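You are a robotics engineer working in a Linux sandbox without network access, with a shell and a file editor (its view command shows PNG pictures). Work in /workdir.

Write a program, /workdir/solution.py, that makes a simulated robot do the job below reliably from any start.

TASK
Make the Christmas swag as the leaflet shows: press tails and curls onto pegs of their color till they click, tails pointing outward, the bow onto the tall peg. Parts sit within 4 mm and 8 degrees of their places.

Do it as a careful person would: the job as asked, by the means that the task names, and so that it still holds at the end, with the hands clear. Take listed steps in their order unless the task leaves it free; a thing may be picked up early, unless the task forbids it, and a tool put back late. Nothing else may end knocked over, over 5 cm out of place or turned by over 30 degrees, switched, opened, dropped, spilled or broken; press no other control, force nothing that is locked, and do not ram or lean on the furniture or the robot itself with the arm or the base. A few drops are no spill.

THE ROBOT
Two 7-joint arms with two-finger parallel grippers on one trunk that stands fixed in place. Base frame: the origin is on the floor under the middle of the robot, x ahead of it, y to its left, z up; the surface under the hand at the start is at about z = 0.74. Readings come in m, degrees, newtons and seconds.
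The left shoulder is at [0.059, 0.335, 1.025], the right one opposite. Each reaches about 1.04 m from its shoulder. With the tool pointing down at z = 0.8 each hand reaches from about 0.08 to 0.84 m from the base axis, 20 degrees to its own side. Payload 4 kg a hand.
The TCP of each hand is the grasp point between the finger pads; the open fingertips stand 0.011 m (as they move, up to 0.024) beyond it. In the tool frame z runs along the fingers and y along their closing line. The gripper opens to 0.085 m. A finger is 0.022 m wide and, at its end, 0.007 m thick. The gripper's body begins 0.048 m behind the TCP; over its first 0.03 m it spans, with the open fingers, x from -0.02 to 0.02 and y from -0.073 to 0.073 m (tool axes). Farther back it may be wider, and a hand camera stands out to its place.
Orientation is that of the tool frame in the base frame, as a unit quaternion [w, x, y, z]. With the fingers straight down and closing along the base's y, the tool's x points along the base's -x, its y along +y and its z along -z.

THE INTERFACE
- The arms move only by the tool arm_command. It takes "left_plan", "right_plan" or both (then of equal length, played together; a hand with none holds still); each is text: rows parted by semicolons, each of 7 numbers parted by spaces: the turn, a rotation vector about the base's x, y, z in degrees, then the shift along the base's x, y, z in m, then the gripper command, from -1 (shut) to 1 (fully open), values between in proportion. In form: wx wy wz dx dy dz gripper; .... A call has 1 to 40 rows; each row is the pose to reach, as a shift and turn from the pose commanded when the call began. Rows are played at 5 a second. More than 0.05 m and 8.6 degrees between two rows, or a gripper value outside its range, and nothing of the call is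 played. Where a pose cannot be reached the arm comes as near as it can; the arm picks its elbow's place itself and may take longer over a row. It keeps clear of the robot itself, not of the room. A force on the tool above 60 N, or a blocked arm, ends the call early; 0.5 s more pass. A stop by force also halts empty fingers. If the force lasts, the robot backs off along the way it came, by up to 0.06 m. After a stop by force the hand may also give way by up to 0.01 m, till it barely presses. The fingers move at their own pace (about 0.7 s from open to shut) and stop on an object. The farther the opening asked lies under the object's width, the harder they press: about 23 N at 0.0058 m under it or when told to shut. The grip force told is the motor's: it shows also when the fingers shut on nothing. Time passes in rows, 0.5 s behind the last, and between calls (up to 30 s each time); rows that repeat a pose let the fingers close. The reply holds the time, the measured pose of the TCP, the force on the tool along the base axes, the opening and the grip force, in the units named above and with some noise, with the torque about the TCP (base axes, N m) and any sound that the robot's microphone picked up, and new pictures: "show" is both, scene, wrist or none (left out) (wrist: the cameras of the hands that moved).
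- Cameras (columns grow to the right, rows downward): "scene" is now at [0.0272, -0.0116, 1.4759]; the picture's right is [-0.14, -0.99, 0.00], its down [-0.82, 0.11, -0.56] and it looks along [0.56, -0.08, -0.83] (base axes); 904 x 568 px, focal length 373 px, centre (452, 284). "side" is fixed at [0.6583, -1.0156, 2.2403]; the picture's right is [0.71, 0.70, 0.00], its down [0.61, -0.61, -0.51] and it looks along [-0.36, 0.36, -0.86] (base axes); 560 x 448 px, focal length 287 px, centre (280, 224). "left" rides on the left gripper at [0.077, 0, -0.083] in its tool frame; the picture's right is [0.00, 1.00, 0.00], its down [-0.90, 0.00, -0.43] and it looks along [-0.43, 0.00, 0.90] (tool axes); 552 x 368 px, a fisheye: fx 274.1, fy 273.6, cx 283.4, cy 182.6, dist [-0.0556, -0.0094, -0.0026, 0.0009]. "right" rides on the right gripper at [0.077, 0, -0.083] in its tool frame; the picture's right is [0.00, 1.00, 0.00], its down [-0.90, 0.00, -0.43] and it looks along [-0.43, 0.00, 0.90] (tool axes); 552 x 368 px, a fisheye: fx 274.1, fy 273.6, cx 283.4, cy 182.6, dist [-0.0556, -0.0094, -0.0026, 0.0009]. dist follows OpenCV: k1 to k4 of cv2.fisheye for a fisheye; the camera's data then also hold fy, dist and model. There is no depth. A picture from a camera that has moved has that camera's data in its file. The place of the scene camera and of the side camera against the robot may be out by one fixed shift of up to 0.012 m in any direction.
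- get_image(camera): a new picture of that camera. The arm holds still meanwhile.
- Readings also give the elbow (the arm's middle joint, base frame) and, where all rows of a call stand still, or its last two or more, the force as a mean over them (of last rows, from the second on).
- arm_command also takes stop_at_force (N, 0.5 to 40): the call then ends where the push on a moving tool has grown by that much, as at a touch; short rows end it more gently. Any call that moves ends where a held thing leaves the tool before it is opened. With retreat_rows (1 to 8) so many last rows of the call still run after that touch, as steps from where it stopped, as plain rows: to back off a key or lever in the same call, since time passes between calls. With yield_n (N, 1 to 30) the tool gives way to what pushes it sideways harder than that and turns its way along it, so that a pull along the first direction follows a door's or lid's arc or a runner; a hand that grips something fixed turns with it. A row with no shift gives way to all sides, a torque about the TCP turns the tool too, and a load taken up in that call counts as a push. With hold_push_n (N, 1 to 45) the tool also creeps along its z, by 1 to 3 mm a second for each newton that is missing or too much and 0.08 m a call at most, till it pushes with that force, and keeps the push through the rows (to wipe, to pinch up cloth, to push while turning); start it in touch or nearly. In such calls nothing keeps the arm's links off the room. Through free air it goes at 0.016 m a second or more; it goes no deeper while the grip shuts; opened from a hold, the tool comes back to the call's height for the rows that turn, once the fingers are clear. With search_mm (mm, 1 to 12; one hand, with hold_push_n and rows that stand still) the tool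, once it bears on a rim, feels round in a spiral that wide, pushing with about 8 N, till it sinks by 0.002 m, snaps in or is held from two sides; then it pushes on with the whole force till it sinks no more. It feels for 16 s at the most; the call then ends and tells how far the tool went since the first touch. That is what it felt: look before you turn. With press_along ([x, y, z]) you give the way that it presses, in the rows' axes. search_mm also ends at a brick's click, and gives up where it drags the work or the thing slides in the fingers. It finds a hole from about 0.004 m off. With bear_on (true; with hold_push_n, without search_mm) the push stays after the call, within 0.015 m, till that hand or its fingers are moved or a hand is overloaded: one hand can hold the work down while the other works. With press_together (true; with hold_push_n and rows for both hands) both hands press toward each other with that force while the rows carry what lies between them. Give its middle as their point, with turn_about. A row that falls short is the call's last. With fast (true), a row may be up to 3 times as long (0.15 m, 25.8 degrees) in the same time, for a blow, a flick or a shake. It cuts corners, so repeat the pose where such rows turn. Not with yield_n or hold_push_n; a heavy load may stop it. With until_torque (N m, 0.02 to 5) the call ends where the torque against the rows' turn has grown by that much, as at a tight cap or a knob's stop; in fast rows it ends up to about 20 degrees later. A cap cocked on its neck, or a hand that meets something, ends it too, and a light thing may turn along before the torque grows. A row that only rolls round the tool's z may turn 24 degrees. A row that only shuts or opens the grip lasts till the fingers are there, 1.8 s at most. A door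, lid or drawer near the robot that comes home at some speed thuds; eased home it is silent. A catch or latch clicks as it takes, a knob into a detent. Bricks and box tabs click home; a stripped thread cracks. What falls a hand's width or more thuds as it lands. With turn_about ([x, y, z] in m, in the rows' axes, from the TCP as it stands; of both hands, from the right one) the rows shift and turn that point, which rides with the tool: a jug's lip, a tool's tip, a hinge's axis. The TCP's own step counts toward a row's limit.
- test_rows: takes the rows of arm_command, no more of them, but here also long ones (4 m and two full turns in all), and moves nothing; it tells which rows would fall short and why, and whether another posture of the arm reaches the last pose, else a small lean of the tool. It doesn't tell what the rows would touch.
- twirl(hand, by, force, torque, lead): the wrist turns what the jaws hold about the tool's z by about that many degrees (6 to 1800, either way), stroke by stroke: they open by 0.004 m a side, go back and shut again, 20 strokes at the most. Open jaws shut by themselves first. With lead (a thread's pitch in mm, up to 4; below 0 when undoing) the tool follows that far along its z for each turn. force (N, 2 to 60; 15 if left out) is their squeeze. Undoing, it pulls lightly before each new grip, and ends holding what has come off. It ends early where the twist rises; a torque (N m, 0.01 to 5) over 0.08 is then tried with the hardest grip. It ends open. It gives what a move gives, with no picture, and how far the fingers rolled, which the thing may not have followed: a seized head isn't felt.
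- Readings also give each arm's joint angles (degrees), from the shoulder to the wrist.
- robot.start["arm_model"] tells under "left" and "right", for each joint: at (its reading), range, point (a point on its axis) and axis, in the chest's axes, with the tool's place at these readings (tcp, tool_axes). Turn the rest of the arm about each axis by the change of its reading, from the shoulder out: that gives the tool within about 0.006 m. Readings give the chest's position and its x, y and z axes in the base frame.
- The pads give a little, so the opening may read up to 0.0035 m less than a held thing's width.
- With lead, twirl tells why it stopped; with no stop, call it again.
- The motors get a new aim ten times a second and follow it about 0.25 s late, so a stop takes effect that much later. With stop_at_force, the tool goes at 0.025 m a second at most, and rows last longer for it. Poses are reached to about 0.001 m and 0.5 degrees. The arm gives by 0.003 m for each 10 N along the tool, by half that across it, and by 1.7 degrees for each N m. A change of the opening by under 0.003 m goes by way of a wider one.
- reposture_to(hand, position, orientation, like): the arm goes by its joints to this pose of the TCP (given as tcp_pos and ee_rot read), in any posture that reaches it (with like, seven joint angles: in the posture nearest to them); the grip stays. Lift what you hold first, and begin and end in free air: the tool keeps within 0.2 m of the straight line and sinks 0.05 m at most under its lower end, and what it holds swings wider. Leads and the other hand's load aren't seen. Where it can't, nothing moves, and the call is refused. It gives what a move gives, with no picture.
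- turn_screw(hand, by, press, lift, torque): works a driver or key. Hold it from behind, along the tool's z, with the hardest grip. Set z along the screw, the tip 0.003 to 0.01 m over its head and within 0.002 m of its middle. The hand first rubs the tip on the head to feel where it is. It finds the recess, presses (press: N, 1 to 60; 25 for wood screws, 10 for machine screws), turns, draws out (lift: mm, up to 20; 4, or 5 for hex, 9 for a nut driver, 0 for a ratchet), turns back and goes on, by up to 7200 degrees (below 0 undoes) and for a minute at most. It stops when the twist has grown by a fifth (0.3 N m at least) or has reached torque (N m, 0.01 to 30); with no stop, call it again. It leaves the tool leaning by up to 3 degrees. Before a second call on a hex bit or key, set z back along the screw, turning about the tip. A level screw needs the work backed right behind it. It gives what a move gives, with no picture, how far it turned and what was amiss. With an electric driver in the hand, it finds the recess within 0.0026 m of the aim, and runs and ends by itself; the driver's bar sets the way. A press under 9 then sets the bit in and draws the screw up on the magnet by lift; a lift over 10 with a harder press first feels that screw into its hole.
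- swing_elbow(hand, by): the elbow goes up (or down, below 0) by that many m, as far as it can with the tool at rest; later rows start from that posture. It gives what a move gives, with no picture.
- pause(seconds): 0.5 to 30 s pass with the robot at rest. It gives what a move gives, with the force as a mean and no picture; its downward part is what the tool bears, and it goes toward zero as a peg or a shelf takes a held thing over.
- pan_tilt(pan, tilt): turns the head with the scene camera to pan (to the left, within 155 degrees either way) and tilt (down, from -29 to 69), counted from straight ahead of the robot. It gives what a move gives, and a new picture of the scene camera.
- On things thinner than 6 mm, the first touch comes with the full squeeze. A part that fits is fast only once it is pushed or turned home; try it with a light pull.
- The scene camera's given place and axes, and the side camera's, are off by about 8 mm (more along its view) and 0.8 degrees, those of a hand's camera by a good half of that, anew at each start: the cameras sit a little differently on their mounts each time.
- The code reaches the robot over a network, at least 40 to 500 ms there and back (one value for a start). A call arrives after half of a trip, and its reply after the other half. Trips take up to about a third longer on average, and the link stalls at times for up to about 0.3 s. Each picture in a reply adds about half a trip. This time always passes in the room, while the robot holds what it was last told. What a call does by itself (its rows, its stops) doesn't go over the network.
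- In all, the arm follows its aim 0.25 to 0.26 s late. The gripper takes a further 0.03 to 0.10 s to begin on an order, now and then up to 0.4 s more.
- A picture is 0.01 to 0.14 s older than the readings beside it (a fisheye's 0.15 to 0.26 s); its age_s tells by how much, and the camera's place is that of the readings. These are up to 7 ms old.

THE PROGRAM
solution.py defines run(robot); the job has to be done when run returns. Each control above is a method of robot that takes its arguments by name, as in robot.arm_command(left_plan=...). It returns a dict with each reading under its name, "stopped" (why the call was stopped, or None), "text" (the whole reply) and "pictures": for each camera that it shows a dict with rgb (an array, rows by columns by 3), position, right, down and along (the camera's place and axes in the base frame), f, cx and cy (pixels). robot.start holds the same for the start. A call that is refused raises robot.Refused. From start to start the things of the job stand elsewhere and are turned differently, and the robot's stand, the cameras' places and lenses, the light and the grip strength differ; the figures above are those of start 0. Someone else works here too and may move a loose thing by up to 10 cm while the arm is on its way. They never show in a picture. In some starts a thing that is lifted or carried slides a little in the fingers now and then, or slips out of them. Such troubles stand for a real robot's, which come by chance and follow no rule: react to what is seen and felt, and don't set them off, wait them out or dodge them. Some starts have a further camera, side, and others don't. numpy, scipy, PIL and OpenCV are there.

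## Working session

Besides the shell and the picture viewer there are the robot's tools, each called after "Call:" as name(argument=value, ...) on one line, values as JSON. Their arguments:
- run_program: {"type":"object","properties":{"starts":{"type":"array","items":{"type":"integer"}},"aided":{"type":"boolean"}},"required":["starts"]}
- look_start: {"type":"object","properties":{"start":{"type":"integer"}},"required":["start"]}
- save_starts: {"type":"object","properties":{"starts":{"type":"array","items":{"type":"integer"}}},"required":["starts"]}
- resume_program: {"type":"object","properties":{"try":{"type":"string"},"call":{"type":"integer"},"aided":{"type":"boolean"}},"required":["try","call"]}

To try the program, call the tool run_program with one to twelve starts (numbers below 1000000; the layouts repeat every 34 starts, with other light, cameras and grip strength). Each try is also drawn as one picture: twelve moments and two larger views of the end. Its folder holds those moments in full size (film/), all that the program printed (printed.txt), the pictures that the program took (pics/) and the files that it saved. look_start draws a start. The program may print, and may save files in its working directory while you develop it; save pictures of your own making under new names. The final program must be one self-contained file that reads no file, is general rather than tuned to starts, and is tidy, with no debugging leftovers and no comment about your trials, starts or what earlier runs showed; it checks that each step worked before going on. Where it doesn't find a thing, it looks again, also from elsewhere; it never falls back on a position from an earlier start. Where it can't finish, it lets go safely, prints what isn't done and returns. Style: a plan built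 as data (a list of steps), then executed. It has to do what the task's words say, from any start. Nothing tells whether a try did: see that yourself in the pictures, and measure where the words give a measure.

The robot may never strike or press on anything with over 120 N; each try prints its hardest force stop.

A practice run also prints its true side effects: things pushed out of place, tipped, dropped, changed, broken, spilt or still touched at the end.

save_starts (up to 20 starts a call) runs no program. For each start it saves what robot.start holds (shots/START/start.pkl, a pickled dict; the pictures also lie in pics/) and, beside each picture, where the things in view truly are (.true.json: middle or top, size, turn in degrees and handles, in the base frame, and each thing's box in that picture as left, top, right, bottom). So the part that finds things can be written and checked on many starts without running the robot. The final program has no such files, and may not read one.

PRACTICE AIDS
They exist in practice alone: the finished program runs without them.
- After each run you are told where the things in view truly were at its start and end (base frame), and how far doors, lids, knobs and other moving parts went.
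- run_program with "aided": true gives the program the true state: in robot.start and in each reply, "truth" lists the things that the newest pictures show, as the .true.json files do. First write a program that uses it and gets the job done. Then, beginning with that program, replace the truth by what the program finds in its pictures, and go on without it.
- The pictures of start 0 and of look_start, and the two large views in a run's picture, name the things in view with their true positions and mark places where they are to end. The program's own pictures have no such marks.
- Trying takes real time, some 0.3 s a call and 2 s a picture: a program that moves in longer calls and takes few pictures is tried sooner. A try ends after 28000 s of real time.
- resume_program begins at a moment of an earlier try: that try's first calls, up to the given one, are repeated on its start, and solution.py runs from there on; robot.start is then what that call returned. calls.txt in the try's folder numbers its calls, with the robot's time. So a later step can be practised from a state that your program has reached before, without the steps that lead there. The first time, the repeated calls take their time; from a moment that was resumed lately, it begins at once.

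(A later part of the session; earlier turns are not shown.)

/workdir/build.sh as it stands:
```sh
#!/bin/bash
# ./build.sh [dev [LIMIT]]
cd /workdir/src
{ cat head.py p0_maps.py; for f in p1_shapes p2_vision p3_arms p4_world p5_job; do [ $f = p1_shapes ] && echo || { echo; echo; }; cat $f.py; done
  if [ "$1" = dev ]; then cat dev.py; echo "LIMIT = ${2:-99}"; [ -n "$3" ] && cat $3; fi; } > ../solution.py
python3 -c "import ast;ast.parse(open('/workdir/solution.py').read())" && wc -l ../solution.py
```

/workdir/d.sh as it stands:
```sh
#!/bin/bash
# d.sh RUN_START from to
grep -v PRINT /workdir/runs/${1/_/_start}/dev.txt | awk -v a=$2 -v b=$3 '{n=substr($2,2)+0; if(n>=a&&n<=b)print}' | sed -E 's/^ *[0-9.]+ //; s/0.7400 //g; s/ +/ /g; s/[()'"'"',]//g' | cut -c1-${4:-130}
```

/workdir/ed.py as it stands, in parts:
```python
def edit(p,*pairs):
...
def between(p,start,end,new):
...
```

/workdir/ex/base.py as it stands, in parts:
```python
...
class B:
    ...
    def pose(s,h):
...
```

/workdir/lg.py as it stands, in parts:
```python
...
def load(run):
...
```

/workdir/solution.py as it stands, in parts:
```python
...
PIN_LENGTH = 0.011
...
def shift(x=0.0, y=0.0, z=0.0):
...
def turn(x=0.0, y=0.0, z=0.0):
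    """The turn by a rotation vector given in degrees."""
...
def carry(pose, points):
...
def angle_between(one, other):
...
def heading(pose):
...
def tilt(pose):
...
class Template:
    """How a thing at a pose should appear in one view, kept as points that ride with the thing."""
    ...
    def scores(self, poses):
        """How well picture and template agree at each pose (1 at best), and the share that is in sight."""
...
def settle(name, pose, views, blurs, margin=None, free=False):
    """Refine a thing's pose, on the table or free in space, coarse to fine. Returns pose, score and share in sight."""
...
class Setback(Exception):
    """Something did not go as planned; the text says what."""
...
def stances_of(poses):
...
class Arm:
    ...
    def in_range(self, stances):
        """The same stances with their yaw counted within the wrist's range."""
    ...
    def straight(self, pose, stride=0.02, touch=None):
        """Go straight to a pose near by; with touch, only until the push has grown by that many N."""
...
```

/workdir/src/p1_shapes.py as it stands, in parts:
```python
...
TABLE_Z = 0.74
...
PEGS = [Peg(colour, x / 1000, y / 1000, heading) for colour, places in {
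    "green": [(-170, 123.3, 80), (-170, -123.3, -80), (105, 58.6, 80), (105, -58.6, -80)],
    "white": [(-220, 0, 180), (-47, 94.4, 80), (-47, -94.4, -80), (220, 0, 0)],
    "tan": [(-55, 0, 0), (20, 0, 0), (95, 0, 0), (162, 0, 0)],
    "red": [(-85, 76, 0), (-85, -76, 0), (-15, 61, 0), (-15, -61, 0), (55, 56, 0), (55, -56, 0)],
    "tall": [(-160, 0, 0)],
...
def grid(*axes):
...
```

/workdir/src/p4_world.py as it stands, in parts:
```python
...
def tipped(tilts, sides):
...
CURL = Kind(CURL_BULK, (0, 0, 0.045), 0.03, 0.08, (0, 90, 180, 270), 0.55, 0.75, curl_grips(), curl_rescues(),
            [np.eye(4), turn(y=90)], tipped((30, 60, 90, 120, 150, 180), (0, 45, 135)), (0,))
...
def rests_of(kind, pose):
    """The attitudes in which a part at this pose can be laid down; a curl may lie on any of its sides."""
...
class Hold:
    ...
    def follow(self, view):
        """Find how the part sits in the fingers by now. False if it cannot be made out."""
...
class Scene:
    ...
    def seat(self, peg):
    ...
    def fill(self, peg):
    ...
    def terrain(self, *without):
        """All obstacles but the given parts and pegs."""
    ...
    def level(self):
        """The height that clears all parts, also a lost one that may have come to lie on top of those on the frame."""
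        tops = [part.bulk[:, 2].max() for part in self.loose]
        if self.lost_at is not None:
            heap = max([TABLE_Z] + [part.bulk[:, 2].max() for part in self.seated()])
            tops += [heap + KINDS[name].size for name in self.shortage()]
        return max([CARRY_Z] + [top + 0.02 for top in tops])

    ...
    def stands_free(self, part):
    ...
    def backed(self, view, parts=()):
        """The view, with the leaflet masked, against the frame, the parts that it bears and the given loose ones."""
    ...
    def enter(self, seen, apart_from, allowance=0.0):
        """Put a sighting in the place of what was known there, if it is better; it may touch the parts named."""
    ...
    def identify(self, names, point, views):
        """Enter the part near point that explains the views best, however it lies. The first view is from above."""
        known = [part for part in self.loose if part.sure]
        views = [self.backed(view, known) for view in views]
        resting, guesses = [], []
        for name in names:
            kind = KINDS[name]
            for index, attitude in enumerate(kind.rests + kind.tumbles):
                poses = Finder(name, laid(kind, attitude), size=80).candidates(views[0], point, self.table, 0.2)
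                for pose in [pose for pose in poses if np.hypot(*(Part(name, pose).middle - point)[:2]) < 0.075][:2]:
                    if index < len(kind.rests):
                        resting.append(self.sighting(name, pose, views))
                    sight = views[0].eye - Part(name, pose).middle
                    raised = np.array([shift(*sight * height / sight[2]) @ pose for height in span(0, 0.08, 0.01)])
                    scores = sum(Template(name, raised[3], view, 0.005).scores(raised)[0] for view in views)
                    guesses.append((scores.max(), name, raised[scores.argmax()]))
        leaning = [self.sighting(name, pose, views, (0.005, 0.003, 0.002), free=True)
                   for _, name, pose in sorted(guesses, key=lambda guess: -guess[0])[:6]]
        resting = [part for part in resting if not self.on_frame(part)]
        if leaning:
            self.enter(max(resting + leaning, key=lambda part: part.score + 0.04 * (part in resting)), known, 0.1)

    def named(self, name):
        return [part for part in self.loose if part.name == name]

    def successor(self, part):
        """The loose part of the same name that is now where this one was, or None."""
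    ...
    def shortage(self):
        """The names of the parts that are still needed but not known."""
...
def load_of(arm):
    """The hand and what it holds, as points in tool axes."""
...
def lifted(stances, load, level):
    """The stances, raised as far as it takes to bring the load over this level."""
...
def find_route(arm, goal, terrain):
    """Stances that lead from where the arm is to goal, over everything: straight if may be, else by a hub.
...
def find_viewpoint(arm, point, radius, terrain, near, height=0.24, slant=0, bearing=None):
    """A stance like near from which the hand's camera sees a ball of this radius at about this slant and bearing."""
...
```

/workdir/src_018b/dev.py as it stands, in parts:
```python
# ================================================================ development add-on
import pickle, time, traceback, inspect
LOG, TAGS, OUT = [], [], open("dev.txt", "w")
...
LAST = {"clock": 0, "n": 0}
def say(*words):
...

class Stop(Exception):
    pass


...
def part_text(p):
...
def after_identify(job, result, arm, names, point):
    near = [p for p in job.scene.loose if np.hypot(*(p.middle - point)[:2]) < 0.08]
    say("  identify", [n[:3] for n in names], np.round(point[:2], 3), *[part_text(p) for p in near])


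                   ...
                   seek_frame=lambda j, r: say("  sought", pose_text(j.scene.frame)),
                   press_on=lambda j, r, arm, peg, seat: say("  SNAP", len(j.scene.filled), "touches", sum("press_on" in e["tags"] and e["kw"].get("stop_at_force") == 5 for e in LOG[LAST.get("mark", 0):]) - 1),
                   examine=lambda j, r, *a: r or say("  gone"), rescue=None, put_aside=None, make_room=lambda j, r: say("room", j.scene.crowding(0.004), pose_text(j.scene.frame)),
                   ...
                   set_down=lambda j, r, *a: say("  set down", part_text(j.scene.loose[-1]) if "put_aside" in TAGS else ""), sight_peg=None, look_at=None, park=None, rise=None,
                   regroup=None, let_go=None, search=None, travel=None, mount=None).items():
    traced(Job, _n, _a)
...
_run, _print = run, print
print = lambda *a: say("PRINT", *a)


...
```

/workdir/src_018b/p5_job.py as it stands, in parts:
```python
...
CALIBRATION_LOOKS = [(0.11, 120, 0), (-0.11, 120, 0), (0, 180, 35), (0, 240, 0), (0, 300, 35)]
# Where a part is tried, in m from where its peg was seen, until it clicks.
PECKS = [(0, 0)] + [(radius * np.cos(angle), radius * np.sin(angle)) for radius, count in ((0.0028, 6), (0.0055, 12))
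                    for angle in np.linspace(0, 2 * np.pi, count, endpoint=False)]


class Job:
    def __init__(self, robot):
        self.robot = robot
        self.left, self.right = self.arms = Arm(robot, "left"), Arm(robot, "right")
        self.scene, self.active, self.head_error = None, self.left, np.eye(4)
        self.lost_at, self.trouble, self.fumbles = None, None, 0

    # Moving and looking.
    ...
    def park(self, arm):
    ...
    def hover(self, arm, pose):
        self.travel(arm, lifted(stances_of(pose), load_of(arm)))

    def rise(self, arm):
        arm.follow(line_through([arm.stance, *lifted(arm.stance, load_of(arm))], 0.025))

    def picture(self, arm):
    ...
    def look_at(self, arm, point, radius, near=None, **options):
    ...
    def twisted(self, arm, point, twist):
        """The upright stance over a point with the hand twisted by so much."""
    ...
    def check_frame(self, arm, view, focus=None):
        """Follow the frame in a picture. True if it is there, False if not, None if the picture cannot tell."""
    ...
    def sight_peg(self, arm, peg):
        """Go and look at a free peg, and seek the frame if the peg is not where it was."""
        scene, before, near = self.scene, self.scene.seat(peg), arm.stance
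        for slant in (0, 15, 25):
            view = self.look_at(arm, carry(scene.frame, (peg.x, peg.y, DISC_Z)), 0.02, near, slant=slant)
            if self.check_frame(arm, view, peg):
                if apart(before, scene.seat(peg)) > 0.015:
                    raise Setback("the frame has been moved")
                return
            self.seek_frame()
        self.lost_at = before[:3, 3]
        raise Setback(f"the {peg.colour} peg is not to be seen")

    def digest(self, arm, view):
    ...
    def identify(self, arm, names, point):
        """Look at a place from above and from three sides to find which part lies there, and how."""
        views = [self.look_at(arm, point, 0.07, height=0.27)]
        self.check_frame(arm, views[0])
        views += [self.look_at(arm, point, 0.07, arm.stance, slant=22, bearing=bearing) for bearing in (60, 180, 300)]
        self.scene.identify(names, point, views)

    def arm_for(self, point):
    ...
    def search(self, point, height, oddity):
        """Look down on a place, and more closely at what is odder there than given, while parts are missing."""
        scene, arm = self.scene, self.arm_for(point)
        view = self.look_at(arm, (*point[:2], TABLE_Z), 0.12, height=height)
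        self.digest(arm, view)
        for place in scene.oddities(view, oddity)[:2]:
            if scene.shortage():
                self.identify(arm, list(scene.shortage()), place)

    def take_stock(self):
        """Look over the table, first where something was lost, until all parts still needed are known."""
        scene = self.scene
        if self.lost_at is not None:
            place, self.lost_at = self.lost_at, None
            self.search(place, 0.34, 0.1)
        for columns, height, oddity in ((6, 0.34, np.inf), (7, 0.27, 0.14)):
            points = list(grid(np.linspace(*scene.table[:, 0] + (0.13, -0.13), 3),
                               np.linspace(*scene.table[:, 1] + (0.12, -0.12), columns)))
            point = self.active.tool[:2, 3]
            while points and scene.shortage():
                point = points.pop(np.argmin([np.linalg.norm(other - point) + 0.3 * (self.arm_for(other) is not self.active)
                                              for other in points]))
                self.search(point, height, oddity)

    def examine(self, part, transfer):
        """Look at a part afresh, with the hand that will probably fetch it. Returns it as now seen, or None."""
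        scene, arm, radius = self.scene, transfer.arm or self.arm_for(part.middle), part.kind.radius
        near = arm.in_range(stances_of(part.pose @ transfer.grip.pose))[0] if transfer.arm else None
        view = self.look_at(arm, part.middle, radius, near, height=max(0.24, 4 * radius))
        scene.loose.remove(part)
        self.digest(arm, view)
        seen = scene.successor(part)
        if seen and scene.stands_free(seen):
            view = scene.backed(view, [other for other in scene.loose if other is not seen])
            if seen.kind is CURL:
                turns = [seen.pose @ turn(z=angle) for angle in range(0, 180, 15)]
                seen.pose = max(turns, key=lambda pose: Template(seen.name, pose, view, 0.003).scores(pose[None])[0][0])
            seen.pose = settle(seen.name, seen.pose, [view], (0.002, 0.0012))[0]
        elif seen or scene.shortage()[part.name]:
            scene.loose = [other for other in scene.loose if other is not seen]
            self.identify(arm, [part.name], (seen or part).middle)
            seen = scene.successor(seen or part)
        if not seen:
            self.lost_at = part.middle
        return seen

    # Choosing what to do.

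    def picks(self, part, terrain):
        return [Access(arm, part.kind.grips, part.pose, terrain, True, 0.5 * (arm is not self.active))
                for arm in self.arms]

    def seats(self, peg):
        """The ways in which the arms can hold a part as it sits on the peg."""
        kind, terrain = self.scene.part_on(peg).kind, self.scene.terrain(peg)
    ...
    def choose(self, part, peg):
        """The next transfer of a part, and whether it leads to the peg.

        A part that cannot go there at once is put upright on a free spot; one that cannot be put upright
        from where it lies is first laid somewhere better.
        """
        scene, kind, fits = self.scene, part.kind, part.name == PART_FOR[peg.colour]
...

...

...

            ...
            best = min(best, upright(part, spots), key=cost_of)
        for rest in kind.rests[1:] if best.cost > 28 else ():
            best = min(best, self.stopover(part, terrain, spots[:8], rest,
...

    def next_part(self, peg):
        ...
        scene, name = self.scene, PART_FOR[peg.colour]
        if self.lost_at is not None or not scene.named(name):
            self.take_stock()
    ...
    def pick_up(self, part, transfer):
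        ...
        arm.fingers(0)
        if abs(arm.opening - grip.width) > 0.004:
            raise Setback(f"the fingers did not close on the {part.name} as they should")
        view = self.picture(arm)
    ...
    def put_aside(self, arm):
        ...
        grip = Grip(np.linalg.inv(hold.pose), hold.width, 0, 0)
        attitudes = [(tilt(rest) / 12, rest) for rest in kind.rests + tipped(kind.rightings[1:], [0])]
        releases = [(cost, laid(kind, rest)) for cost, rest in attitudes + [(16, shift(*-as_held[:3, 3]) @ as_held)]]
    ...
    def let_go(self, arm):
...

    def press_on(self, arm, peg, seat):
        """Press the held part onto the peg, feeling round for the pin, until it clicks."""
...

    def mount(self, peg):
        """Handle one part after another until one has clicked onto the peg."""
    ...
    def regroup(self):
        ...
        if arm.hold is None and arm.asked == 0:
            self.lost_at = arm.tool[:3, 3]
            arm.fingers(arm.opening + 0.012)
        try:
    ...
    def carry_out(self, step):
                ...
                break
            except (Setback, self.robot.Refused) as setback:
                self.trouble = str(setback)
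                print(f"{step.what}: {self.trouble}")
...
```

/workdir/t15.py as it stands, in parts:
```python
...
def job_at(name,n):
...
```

```bash
cd /workdir && python3 - <<'E'
from ed import *
edit('p4_world.py',
'''        """Enter the part near point that explains the views best, however it lies. The first view is from above."""
        known = [part for part in self.loose if part.sure]
        views = [self.backed(view, known) for view in views]
''','''        """The part near point that explains the views best, however it lies, or None. The first view is from above."""
        views = [self.backed(view, self.certain()) for view in views]
''',
'''        if leaning:
            self.enter(max(resting + leaning, key=lambda part: part.score + 0.04 * (part in resting)), known, 0.1)

''','''        return max(resting + leaning, key=lambda part: part.score + 0.04 * (part in resting), default=None)

    def admit(self, identified):
        if identified:
            self.enter(identified, self.certain(), 0.1)

    def certain(self):
        return [part for part in self.loose if part.sure]

''')
edit('p5_job.py',
'''# Where a part is tried, in m from where its peg was seen, until it clicks.
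PECKS = [(0, 0)] + [(radius * np.cos(angle), radius * np.sin(angle)) for radius, count in ((0.0028, 6), (0.0055, 12))
                    for angle in np.linspace(0, 2 * np.pi, count, endpoint=False)]
''','''# Where a part is tried until it clicks: offsets from where its peg was seen, turning with the hand's yaw.
PECKS = [carry(turn(z=bearing), (radius, 0, 0)) for radius, bearings in (
    (0, [0]), (0.0028, [0, -60, 60, -120, 120, 180]), (0.0049, [-30, 30, -90, 90, -150, 150])) for bearing in bearings]
''',
"        self.lost_at, self.trouble, self.fumbles = None, None, 0\n","        self.trouble, self.fumbles = None, 0\n",
"lifted(stances_of(pose), load_of(arm)))","lifted(stances_of(pose), load_of(arm), self.scene.level()))",
"*lifted(arm.stance, load_of(arm))], 0.025))","*lifted(arm.stance, load_of(arm), self.scene.level())], 0.025))",
"        self.lost_at = before[:3, 3]\n","        scene.lost_at = before[:3, 3]\n",
'''        self.scene.identify(names, point, views)
''','''        return self.scene.identify(names, point, views)
''',
"                self.identify(arm, list(scene.shortage()), place)\n","                scene.admit(self.identify(arm, list(scene.shortage()), place))\n",
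'''        if self.lost_at is not None:
            place, self.lost_at = self.lost_at, None
            self.search(place, 0.34, 0.1)
''','''        if scene.lost_at is not None:
            self.search(scene.lost_at, 0.34, 0.1)
''',
'''                point = points.pop(np.argmin([np.linalg.norm(other - point) + 0.3 * (self.arm_for(other) is not self.active)
                                              for other in points]))
                self.search(point, height, oddity)
''','''                ways = [np.linalg.norm(other - point) + 0.3 * (self.arm_for(other) is not self.active)
                        for other in points]
                point = points.pop(np.argmin(ways))
                self.search(point, height, oddity)
        scene.lost_at = None
''',
"        if self.lost_at is not None or not scene.named(name):","        if scene.lost_at is not None or not scene.named(name):",
"        for rest in kind.rests[1:] if best.cost > 28 else ():","        for rest in rests_of(kind, part.pose)[1:] if best.cost > 28 else ():",
"for rest in kind.rests + tipped(kind.rightings[1:], [0])]","for rest in rests_of(kind, as_held) + tipped(kind.rightings[1:], [0])]",
"        if abs(arm.opening - grip.width) > 0.004:\n","        if not -0.004 - grip.taper < arm.opening - grip.width < 0.004 + grip.taper / 4:\n",
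"            self.lost_at = arm.tool[:3, 3]\n","            self.scene.lost_at = arm.tool[:3, 3]\n",
'''            except (Setback, self.robot.Refused) as setback:
''','''            except (Setback, self.robot.Refused, ValueError, LookupError, cv2.error) as setback:
''')
between('p5_job.py','    def examine(self, part, transfer):','    # Choosing what to do.','''    def examine(self, part, transfer):
        """Look at a part afresh, with the hand that will probably fetch it. Returns it as now seen, or None."""
        scene, arm, kind = self.scene, transfer.arm or self.arm_for(part.middle), part.kind
        near = arm.in_range(stances_of(part.pose @ transfer.grip.pose))[0] if transfer.arm else None
        view = self.look_at(arm, part.middle, kind.radius, near, height=max(0.24, 4 * kind.radius))
        count = len(scene.named(part.name))
        scene.loose.remove(part)
        scene.lost_at = part.middle
        self.digest(arm, view)
        seen = scene.successor(part)
        upright = seen and scene.stands_free(seen)
        if not (upright and seen.score > kind.plain) and (seen or len(scene.named(part.name)) < count):
            scene.loose = [other for other in scene.loose if other is not seen]
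            closer = self.identify(arm, [part.name], (seen or part).middle)
            scene.admit(closer if not upright or closer and tilt(closer.pose) > 6 else seen)
            seen = scene.successor(seen or part)
        if seen:
            scene.lost_at = None
            if scene.stands_free(seen):
                scene.refine(seen, view)
        return seen

''')
edit('p4_world.py','    def named(self, name):','''    def refine(self, part, view):
        """Fit a part that stands free exactly to a close view of it."""
        view = self.backed(view, [other for other in self.loose if other is not part])
        if part.kind is CURL:
            part.pose = max((part.pose @ turn(z=angle) for angle in range(0, 180, 15)),
                            key=lambda pose: Template(part.name, pose, view, 0.003).scores(pose[None])[0][0])
        part.pose = settle(part.name, part.pose, [view], (0.002, 0.0012))[0]

    def named(self, name):''')
between('p5_job.py','    def press_on(self, arm, peg, seat):','    def mount(self, peg):','''    def push_home(self, arm):
        """With the part's socket on the pin: undo any turn that it has taken in the fingers, and press."""
        hold, meant = arm.hold, arm.hold.pose
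        hold.follow(self.picture(arm))
        twist = heading(np.linalg.inv(hold.pose) @ meant)
        if abs(twist) > 2:
            arm.straight(arm.tool @ hold.pose @ turn(z=twist) @ np.linalg.inv(hold.pose))
        for push in (5, 15):
            if "snap" not in arm.heard:
                arm.straight(shift(z=-0.009) @ arm.tool, 0.002, touch=push)

    def press_on(self, arm, peg, seat):
        """Press the held part onto the peg, feeling round for the pin, until it clicks."""
        scene, hold = self.scene, arm.hold
        place, gripped = np.linalg.inv(scene.frame) @ seat, hold.pose

        def goal():
            return scene.frame @ place @ np.linalg.inv(hold.pose)

        def look():
            view = self.picture(arm)
            if not hold.follow(view) or angle_between(hold.pose[:3, 2], gripped[:3, 2]) > 18:
                raise Setback(f"the {hold.name} sits badly in the fingers")
            return self.check_frame(arm, view, peg)

        self.hover(arm, goal())
        if not look():
            self.sight_peg(arm, peg)
            self.hover(arm, goal())
        if not arm.straight(shift(z=PIN_LENGTH + 0.02) @ goal(), 0.005, touch=5):
            scene.lost_at = seat[:3, 3]
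            raise Setback(f"the {hold.name} met something above its peg")
        arm.heard = ""
        try:
            for peck in PECKS:
                look()
                aim = shift(*carry(turn(z=arm.stance[3]), arm.bias + peck)) @ goal()
                arm.straight(shift(z=PIN_LENGTH + 0.005) @ aim, 0.005, touch=6)
                arm.straight(shift(z=0.4 * PIN_LENGTH) @ aim, 0.002, touch=5)
                if "snap" not in arm.heard and arm.tool[2, 3] < aim[2, 3] + 0.65 * PIN_LENGTH:
                    self.push_home(arm)
                if "snap" in arm.heard:
                    arm.bias = arm.bias + 0.5 * peck
                    return
                arm.straight(shift(z=max(0.0, aim[2, 3] + PIN_LENGTH - arm.tool[2, 3]) + 0.006) @ arm.tool, 0.006)
        finally:
            if "snap" in arm.heard:
                scene.fill(peg)
                if arm.hold:
                    self.let_go(arm)
        scene.lost_at = seat[:3, 3]
        raise Setback(f"the {hold.name} did not click")

''')
edit('dev.py',"class Stop(Exception):","class Stop(BaseException):",
'''    near = [p for p in job.scene.loose if np.hypot(*(p.middle - point)[:2]) < 0.08]
    say("  identify", [n[:3] for n in names], np.round(point[:2], 3), *[part_text(p) for p in near])
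''','''    say("  identify", [n[:3] for n in names], np.round(point[:2], 3), result and part_text(result), "lv%.2f" % job.scene.level())
''',
'''print = lambda *a: say("PRINT", *a)
''','''

def print(*a):
    say("PRINT", *a)
    error = sys.exc_info()[1]
    if error and not isinstance(error, Setback):
        say("ERROR", traceback.format_exc())
''',
"import pickle, time,","import sys, pickle, time,",
'''sum("press_on" in e["tags"] and e["kw"].get("stop_at_force") == 5 for e in LOG[LAST.get("mark", 0):]) - 1)''','''sum("press_on" in e["tags"] and e["kw"].get("stop_at_force") == 6 for e in LOG[LAST.get("mark", 0):]))''',
"regroup=None,","regroup=None, push_home=None,")
E
./build.sh; grep -n "lost_at" solution.py; python3 -m pyflakes solution.py 2>&1 | head; awk 'length>120{print FILENAME": "FNR}' src/p*.py
cat > t32.py <<'E'
# heights at which pecks stopped
from lg import *
def tool(e,h):
    q=e[h+'_ee_rot'];T=shift(*e[h+'_tcp_pos']);T[:3,:3]=Rotation.from_quat([*q[1:],q[0]]).as_matrix();return T
miss=[];hit=[]
for run in sorted(glob.glob('runs/018_start*')):
    L=pickle.load(open(run+'/log.pkl','rb'))
    for a,e in zip(L,L[1:]):
        if 'press_on' in e['tags'] and e['kw'].get('stop_at_force')==5 and a['kw'].get('stop_at_force')==6:
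            h='left' if 'left_plan' in e['kw'] else 'right';z=(e[h+'_tcp_pos'][2]-a[h+'_tcp_pos'][2])*1000+16
            (hit if e.get('heard') else miss).append(round(z,1))
print(np.percentile(hit,[0,5,50,95,100]),np.histogram(miss,range(-2,18))[0])
E
python3 t32.py
```

```text
2147 ../solution.py
1277:        self.filled, self.loose, self.lost_at, self.bare_frame = (), [], None, look_of((), 0.0025)
1310:        if self.lost_at is not None:
1787:        scene.lost_at = before[:3, 3]
1817:        if scene.lost_at is not None:
1818:            self.search(scene.lost_at, 0.34, 0.1)
1828:        scene.lost_at = None
1837:        scene.lost_at = part.middle
1847:            scene.lost_at = None
1909:        if scene.lost_at is not None or not scene.named(name):
2037:            scene.lost_at = seat[:3, 3]
2057:        scene.lost_at = seat[:3, 3]
2085:            self.scene.lost_at = arm.tool[:3, 3]
python3.13: No module named pyflakes
src/p4_world.py: 311
src/p4_world.py: 602
src/p5_job.py: 305
src/p5_job.py: 327
[-2.1 -1.2  0.1  1.4  2.5] [ 1  0  0  0  2  1  1  2  4 10 19 29 27 21  0  2  0  0  0]
```

```bash
cd /workdir && grep -n "Scene.__new__" *.py | cut -c1-60; sed -i 's/sc.loose=\[Part(\*p) for p in st\[.loose.\]\];return sc/sc.loose=[Part(*p) for p in st["loose"]];sc.lost_at=None;return sc/' lg.py; cat > t33.py <<'E'
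# are all search places viewable and reachable at the raised level?
from t15 import *
for nm,n in (('018_0',520),('018_21',400),('018_5',500),('018_13',400)):
    job,L,run=job_at(nm,n);sc=job.scene;sc.filled=tuple(PEGS[:18]);sc.loose=[];sc.lost_at=np.zeros(3);T=sc.terrain();bad=0;hs=[]
    pts=grid(np.linspace(*sc.table[:,0]+(0.05,-0.05),3),np.linspace(*sc.table[:,1]+(0.05,-0.05),6))
    for p in pts:
        arm=job.arm_for(p);arm.stance=arm.park.copy();arm.opening=arm.asked=0.04
        for kw in (dict(height=0.34),dict(slant=22,bearing=60),dict(slant=22,bearing=300)):
            try:
                P=np.r_[p,TABLE_Z];s=find_viewpoint(arm,P,0.07,T,job.twisted(arm,P,180),**kw);r=find_route(arm,s,T)
                if r is None: bad+=1;print('no route',p,kw)
                else: arm.stance=s.copy()
            except Setback: bad+=1;print('no view',p,kw)
    print(nm,'level %.3f'%T.level,'bad',bad)
E
timeout 550 python3 t33.py
```

```text
lg.py:12:    sc=Scene.__new__(Scene);sc.table,sc.leaflet,sc.
t11.py:8:    job.scene=sc=Scene.__new__(Scene);sc.table,sc.l
t14.py:8:    job.scene=sc=Scene.__new__(Scene);sc.table,sc.l
018_0 level 0.971 bad 0
pics 414 entries 413
018_21 level 0.971 bad 0
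018_5 level 0.971 bad 0
018_13 level 0.971 bad 0
```

```bash
cd /workdir; ./build.sh dev 2 ../ex/x17.py
```

```text
2366 ../solution.py
```

Call:
run_program(starts=[29], aided=true)

```text
start 29: the program ran to its end; ended at 458 s after 174 calls; force stops 0; side effects: none; picture: runs/019_start29/film.png
truly, at the start (base frame, m): wire tree frame middle [0.517, -0.067, 0.763], turned -89.0 degrees; dotted ribbon tails middle [0.312, 0.305, 0.757], turned -21.0 degrees; dotted ribbon tails middle [0.333, 0.53, 0.757], turned -64.0 degrees; dotted ribbon tails middle [0.487, 0.383, 0.757], turned 1.0 degrees; dotted ribbon tails middle [0.749, 0.486, 0.757], turned 21.0 degrees; striped ribbon tails middle [0.325, -0.41, 0.757], turned 0.0 degrees; striped ribbon tails middle [0.307, -0.638, 0.757], turned 2.0 degrees; striped ribbon tails middle [0.456, -0.502, 0.757], turned 6.0 degrees; striped ribbon tails middle [0.429, -0.674, 0.757], turned -2.0 degrees; jute curl bundle middle [0.593, 0.391, 0.779], turned 51.0 degrees; jute curl bundle middle [0.777, 0.278, 0.779], turned 1.0 degrees; jute curl bundle middle [0.443, 0.237, 0.779], turned -120.0 degrees; jute curl bundle middle [0.607, 0.292, 0.779], turned -68.0 degrees; red mesh curl bundle middle [0.873, -0.558, 0.779], turned -100.0 degrees; red mesh curl bundle middle [0.717, -0.63, 0.779], turned 35.0 degrees; red mesh curl bundle middle [0.584, -0.553, 0.779], turned 91.0 degrees
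truly, at the end (base frame, m): wire tree frame middle [0.506, -0.066, 0.763], turned -89.0 degrees; dotted ribbon tails middle [0.312, 0.305, 0.757], turned -21.0 degrees; dotted ribbon tails middle [0.333, 0.53, 0.757], turned -64.0 degrees; dotted ribbon tails middle [0.67, 0.085, 0.765], turned -10.0 degrees; dotted ribbon tails middle [0.338, 0.08, 0.765], turned -169.0 degrees; striped ribbon tails middle [0.325, -0.41, 0.757], turned 0.0 degrees; striped ribbon tails middle [0.307, -0.638, 0.757], turned 2.0 degrees; striped ribbon tails middle [0.456, -0.502, 0.757], turned 6.0 degrees; striped ribbon tails middle [0.429, -0.674, 0.757], turned -2.0 degrees; jute curl bundle middle [0.593, 0.391, 0.779], turned 51.0 degrees; jute curl bundle middle [0.777, 0.278, 0.779], turned 1.0 degrees; jute curl bundle middle [0.443, 0.237, 0.779], turned -120.0 degrees; jute curl bundle middle [0.607, 0.292, 0.779], turned -68.0 degrees; red mesh curl bundle middle [0.873, -0.558, 0.779], turned -100.0 degrees; red mesh curl bundle middle [0.717, -0.63, 0.779], turned 35.0 degrees; red mesh curl bundle middle [0.584, -0.553, 0.779], turned 91.0 degrees
snaps 2 setbacks 0 clock 458.0 real 585 cpu 94
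```

```bash
cd /workdir && python3 - <<'E'
import pickle
L=pickle.load(open('runs/019_start29/log.pkl','rb'))
for e in L:
    if 'press_on' in e['tags'] and 'travel' not in e['tags']:
        h='left' if 'left_plan' in e['kw'] else 'right'
        print(e['n'],e['clock'],e['tags'][2:],e['kw'].get('stop_at_force'),e[h+'_tcp_pos'][2],e[h+'_contact_force'][2],e.get('heard'),(e.get('stopped') or '')[:10])
E
grep -c . runs/019_start29/dev.txt; grep -E "SNAP|ERROR|SETB" runs/019_start29/dev.txt
```

```text
115 337.9 ('picture',) None 0.888 -0.1 None 
116 342.9 () 5 0.8109 -1.0 None 
117 344.2 ('picture',) None 0.8109 -0.2 None 
118 346.4 () 6 0.797 -0.7 None 
119 349.0 () 5 0.7874 0.0 None stopped in
120 350.3 ('push_home', 'picture') None 0.7873 -0.2 None 
121 352.5 ('push_home',) 5 0.7854 2.0 None stopped in
122 354.4 ('push_home',) 15 0.7808 7.2 None 
123 355.9 () None 0.7924 0.0 None 
124 357.2 ('picture',) None 0.7925 -0.2 None 
125 359.2 () 6 0.7966 0.7 None 
126 361.3 () 5 0.7851 0.3 None 
127 362.7 ('push_home', 'picture') None 0.7853 0.3 None 
128 365.1 ('push_home',) 5 0.7825 0.7 None stopped in
129 367.0 ('push_home',) 15 0.7808 10.2 snap 
130 369.3 ('let_go',) None 0.7805 0.3 None 
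131 371.1 ('let_go',) None 0.8091 -0.2 None 
146 405.4 ('picture',) None 0.8878 0.0 None 
147 410.4 () 5 0.8115 -0.3 None 
148 411.8 ('picture',) None 0.8113 0.2 None 
149 414.1 () 6 0.7973 0.6 None 
150 416.4 () 5 0.7899 1.4 None stopped in
151 417.7 () None 0.7971 -0.3 None 
152 419.1 ('picture',) None 0.7972 -0.1 None 
153 421.0 () 6 0.7969 0.6 None 
154 423.1 () 5 0.7917 0.9 None stopped in
155 424.4 () None 0.7983 0.3 None 
156 425.8 ('picture',) None 0.7982 -0.5 None 
157 427.8 () 6 0.7971 -0.2 None 
158 429.6 () 5 0.7918 -0.4 None stopped in
159 430.9 () None 0.7981 0.1 None 
160 432.3 ('picture',) None 0.7979 0.3 None 
161 434.3 () 6 0.797 0.0 None 
162 436.4 () 5 0.7903 0.5 None stopped in
163 437.7 () None 0.7981 -0.2 None 
164 439.0 ('picture',) None 0.7981 -1.4 None 
165 441.2 () 6 0.7969 -0.4 None 
166 443.4 () 5 0.79 0.8 None stopped in
167 444.8 () None 0.7979 -0.2 None 
168 446.1 ('picture',) None 0.7979 0.4 None 
169 448.4 () 6 0.7965 -0.7 None 
170 450.4 () 5 0.7852 -0.5 None 
171 451.8 ('push_home', 'picture') None 0.7853 0.0 None 
172 454.4 ('push_home',) 5 0.7805 0.4 snap stopped in
173 456.3 ('let_go',) None 0.7805 0.4 None 
174 458.0 ('let_go',) None 0.816 -0.1 None 
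41
 371.1 #131   SNAP 1 touches 2
 458.0 #174   SNAP 2 touches 6
```

```bash
cd /workdir && ./build.sh >/dev/null; cat er.py; python3 er.py 019_29 2>&1 | tail; ./d.sh 019_29 60 175 150 | grep -v "frame True" ; python3 t25.py 019_29 118 149
```

```text
# er.py RUN_START... : at the last look before the first peck of each press, belief against truth
from lg import *
def tp(t):
    T=truepose(t)
    return T
for nm in sys.argv[1:]:
    run='runs/'+nm.replace('_','_start');L=pickle.load(open(run+'/log.pkl','rb'));print('==',nm)
    i=0
    while i<len(L):
        if 'press_on' not in L[i]['tags']: i+=1;continue
        j=i
        while j<len(L) and 'press_on' in L[j]['tags']: j+=1
        seg=L[i:j];i=j
        pk=[k for k,e in enumerate(seg) if e['kw'].get('stop_at_force')==6];n=len(pk)
        if not pk: print(seg[0]['n'],'no peck');continue
        e=seg[pk[0]-1];st=e['state'];h=st['arm']
        nxt=[x for x in L[e['n']+1:] if 'state' in x][0]['state']
        tool=poses_of(stances_of(st['tool']))[0];d=seg[pk[0]];q=d[h+'_ee_rot'];T=shift(*d[h+'_tcp_pos']);T[:3,:3]=Rotation.from_quat([*q[1:],q[0]]).as_matrix()
        hold=nxt['hold'] or st['hold'];P=st['tool']@hold[1]
        tr=e.get('truth') or [];fr=[t for t in tr if 'frame' in t['name']]
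        me=[t for t in tr if 'frame' not in t['name'] and np.linalg.norm(np.array(t['centre'])-carry(P,(0.0425,0,0.017) if 'tail' in hold[0] else (0,0,0.039)))<0.02]
        peg=PEGS[len(st['filled'])];s='%d %s %s n%d'%(e['n'],h[0],hold[0][:3],n)
        if me:
            c=carry(P,(0.0425,0,0.017) if 'tail' in hold[0] else (0,0,0.039));dv=st['tool'][:3,:3].T@(np.array(me[0]['centre'])-c)*1000
            s+=' part err(tool) %s yaw %.0f tilt %s/%.0f'%(dv.round(1),wrapped(me[0]['yaw']-heading(P),360 if 'tail' in hold[0] else 90),me[0].get('tilt',0),tilt(P))
        if fr:
            F=truepose(fr[0]);B=nxt['frame'];s+=' frame err %s %.1f'%(((F[:2,3]-B[:2,3])*1000).round(1),wrapped(heading(F)-heading(B)))
        if n>1: s+=' peck(tool) %s'%(st['tool'][:3,:3].T@np.r_[PECKS[min(n,19)-1],0]*1000)[:2].round(1)
        print(s)
== 019_29
Traceback (most recent call last):
  File "/workdir/er.py", line 28, in <module>
    if n>1: s+=' peck(tool) %s'%(st['tool'][:3,:3].T@np.r_[PECKS[min(n,19)-1],0]*1000)[:2].round(1)
                                 ~~~~~~~~~~~~~~~~~~~^~~~~~~~~~~~~~~~~~~~~~~~~~~~
ValueError: matmul: Input operand 1 has a mismatch in its core dimension 0, with gufunc signature (n?,k),(k,m?)->(n?,m?) (size 4 is different from 3)
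#89 stock 19 short {}
#89 STEP make room between the frame and the leaflet
#102 room 0.0 0.5091 -0.0816 y-89.3 t0
#102 STEP press a dotted tail onto the green peg at -0.170 +0.123
#105 choose l dot0.4446 0.3823 y1.3 t0 s0.92 c0.0 tw [174. 194.] ln -0.0 -0.0 
#112 held w0.0159 -0.0003 0.0000 0.0005 y0.3 t1
#131 SNAP 1 touches 2
#131 STEP press a dotted tail onto the green peg at -0.170 -0.123
#134 choose l dot0.7096 0.4712 y21.4 t0 s0.91 c1.4 tw [190. 47.] ln -0.0 -0.0 
#141 held w0.0162 -0.0003 0.0000 0.0002 y0.1 t1
#174 SNAP 2 touches 6
#174 STEP press a dotted tail onto the green peg at +0.105 +0.059
#174 STOPPED
119 l above [-0.5  0.2 16.4] touch [-1.  -0.2  6.9] F [0.1, 0.2, 0.0] None seat [630.3  89.7] hold [ 7.7  0.  32.5]
126 l above [-4.   0.8 16.3] touch [-2.6  0.4  4.7] F [-0.2, 0.2, 0.3] None seat [630.2  89.7] hold [ 8.  0. 32.]

150 l above [ 1.8 -0.4 16.5] touch [1.5 0.6 9.1] F [-1.7, 0.0, 1.4] None seat [381.   85.4] hold [ 7.7  0.  32.8]
154 l above [ 4.1  0.3 16.1] touch [ 4.3  0.3 10.9] F [0.1, 0.3, 0.9] None seat [380.3  85.6] hold [ 7.7  0.  32.8]
158 l above [ 3.8 -2.2 16.3] touch [ 4.  -1.2 11. ] F [0.5, 1.3, -0.4] None seat [380.1  85.6] hold [ 7.7  0.  32.8]
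162 l above [ 3.3  3.1 16.2] touch [2.2 2.8 9.5] F [-0.8, -0.8, 0.5] None seat [380.3  85.6] hold [ 7.7  0.  32.8]
166 l above [ 1.1 -2.2 16.1] touch [ 1.1 -2.1  9.2] F [0.3, 0.9, 0.8] None seat [380.   86.1] hold [ 7.7  0.  32.8]
170 l above [-0.3  2.4 15.8] touch [0.3 2.8 4.4] F [-0.3, -0.8, -0.5] None seat [380.2  86.1] hold [ 7.7  0.  32.8]Traceback (most recent call last):
  File "/workdir/t25.py", line 8, in <module>
    while 'press_on' in L[n]['tags']:
                        ~^^^
KeyError: 175
```

```bash
cd /workdir && sed -i "/if n>1: s+=/d" er.py && python3 er.py 019_29 018_29 | cut -c1-120; grep calib runs/019_start29/dev.txt runs/018_start29/dev.txt | cut -c1-140; grep -n "def truepose" -A6 t*.py | head -12
```

```text
== 019_29
117 l dot n2 part err(tool) [ 0.2 -0.1  0.4] yaw -1 tilt 0/1 frame err [0.8 0.3] 0.5
148 l dot n6 part err(tool) [ 0.4  0.4 -0.1] yaw 0 tilt 0/1 frame err [-0.1  1.4] 0.0
== 018_29
117 l dot n4 part err(tool) [-0.3 -0.1  0.1] yaw 0 tilt 0/1 frame err [0.6 0.1] 0.5
146 no peck
197 l dot n1 part err(tool) [-0.3 -0.2 -0.7] yaw -1 tilt 1/0 frame err [0.1 0. ] 0.0
221 r dot n5 part err(tool) [-0.4  0.4 -0.3] yaw 0 tilt 0/0 frame err [-2.   0.9] 0.1
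259 l dot n1 part err(tool) [-1.1  1.1  3. ] yaw 1 tilt 4/1 frame err [0.7 0.8] 0.0
298 r str n5 part err(tool) [ 0.  -1.7 -0.2] yaw -0 tilt 0/0 frame err [-1.6 -0.4] 0.1
335 r str n5 part err(tool) [-1.   1.1 -0.6] yaw -0 tilt 1/0 frame err [-1.   0.9] 0.0
373 r str n1 part err(tool) [ 2.1  0.3 -0.1] yaw 1 tilt 0/0 frame err [-1.  -0.5] -0.2
415 r str n1 part err(tool) [0.1 0.8 0.4] yaw -0 tilt 1/1 frame err [-0.3  0.1] -0.2
436 l jut n1 part err(tool) [ 0.7 -0.4 -0.1] yaw -1 tilt 0/0 frame err [-0.5  0.9] -0.2
451 no peck
498 l jut n1 part err(tool) [ 1.6 -0.   0.3] yaw -0 tilt 0/1 frame err [-0.  1.] -0.2
513 no peck
982 no peck
1072 l jut n1 part err(tool) [-0.5  0.1 -0.3] yaw 1 tilt 0/0 frame err [0.1 0.4] -0.2
1094 r red n5 part err(tool) [0.4 0.9 0.1] yaw -0 tilt 0/1 frame err [-1.5  0.7] -0.2
1129 r red n5 frame err [-1.3  0.8] -0.3
1164 r red n5 frame err [-1.6  0.9] -0.3
1195 no peck
1231 no peck
runs/019_start29/dev.txt:  25.1 #7 STEP calibrate the left camera
runs/019_start29/dev.txt:  58.4 #20 calibrated left [  0.9  -0.4 -10.2] [ 0.34 -0.01 -0.06] (0.5172 -0.0807 0.7400 y-89.5 t0)
runs/019_start29/dev.txt:  58.4 #20 STEP calibrate the right camera
runs/019_start29/dev.txt:  99.7 #36 calibrated right [ 1.1 -0.2  2.8] [ 0.27  0.02 -0.47] (0.5183 -0.0805 0.7400 y-89.4 t0)
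runs/018_start29/dev.txt:  25.0 #7 STEP calibrate the left camera
runs/018_start29/dev.txt:  58.2 #20 calibrated left [  1.   -0.4 -10.2] [ 0.32 -0.01 -0.14] (0.5171 -0.0807 0.7400 y-89.4 t0)
runs/018_start29/dev.txt:  58.2 #20 STEP calibrate the right camera
runs/018_start29/dev.txt: 101.7 #36 calibrated right [1.  0.1 2.9] [ 0.33  0.05 -0.47] (0.5183 -0.0805 0.7400 y-89.4 t0)
t3.py:13:def truepose(t):
t3.py-14-    T=shift(*t['centre'][:2],t['foot_top_z'][0])@turn(z=t['yaw'])
t3.py-15-    return T@shift(-0.0425) if 'tails' in t['name'] else T@shift(0.013,0,0.001) if 'frame' in t['name'] else T
t3.py-16-def show(v,items,box=None):
t3.py-17-    im=np.clip(v.rgb*200,0,255).astype(np.uint8);syn=np.full_like(im,200)
t3.py-18-    for look,T in items:
t3.py-19-        P=carry(T,look[:,:3]);o=np.argsort(-np.linalg.norm(P-v.eye,axis=1));uv=np.round(v.project(P[o])).astype(int)
```

```bash
cd /workdir && python3 pv.py 019_29:117,120,127,148,164,171
```

```text
(no output)
```

View /workdir/v/a.png

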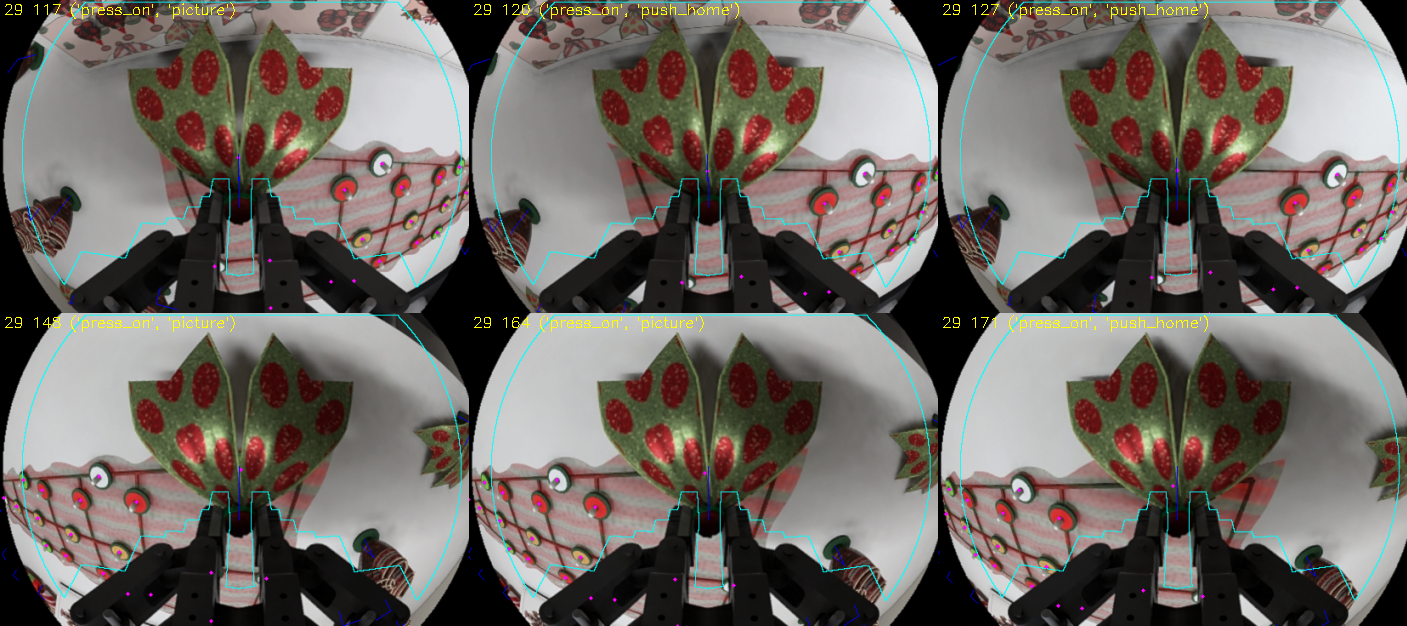

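```bash
cd /workdir && python3 - <<'E'
from ed import *
edit('p5_job.py',"(0.0028, [0,","(0.0025, [0,","(0.0049, [-30","(0.0044, [-30","arm.bias + 0.5 * peck","arm.bias + 0.3 * peck")
E
rm -rf src_020; cp -r src src_020; ./build.sh dev 99 ../ex/x17.py
```

```text
2366 ../solution.py
```

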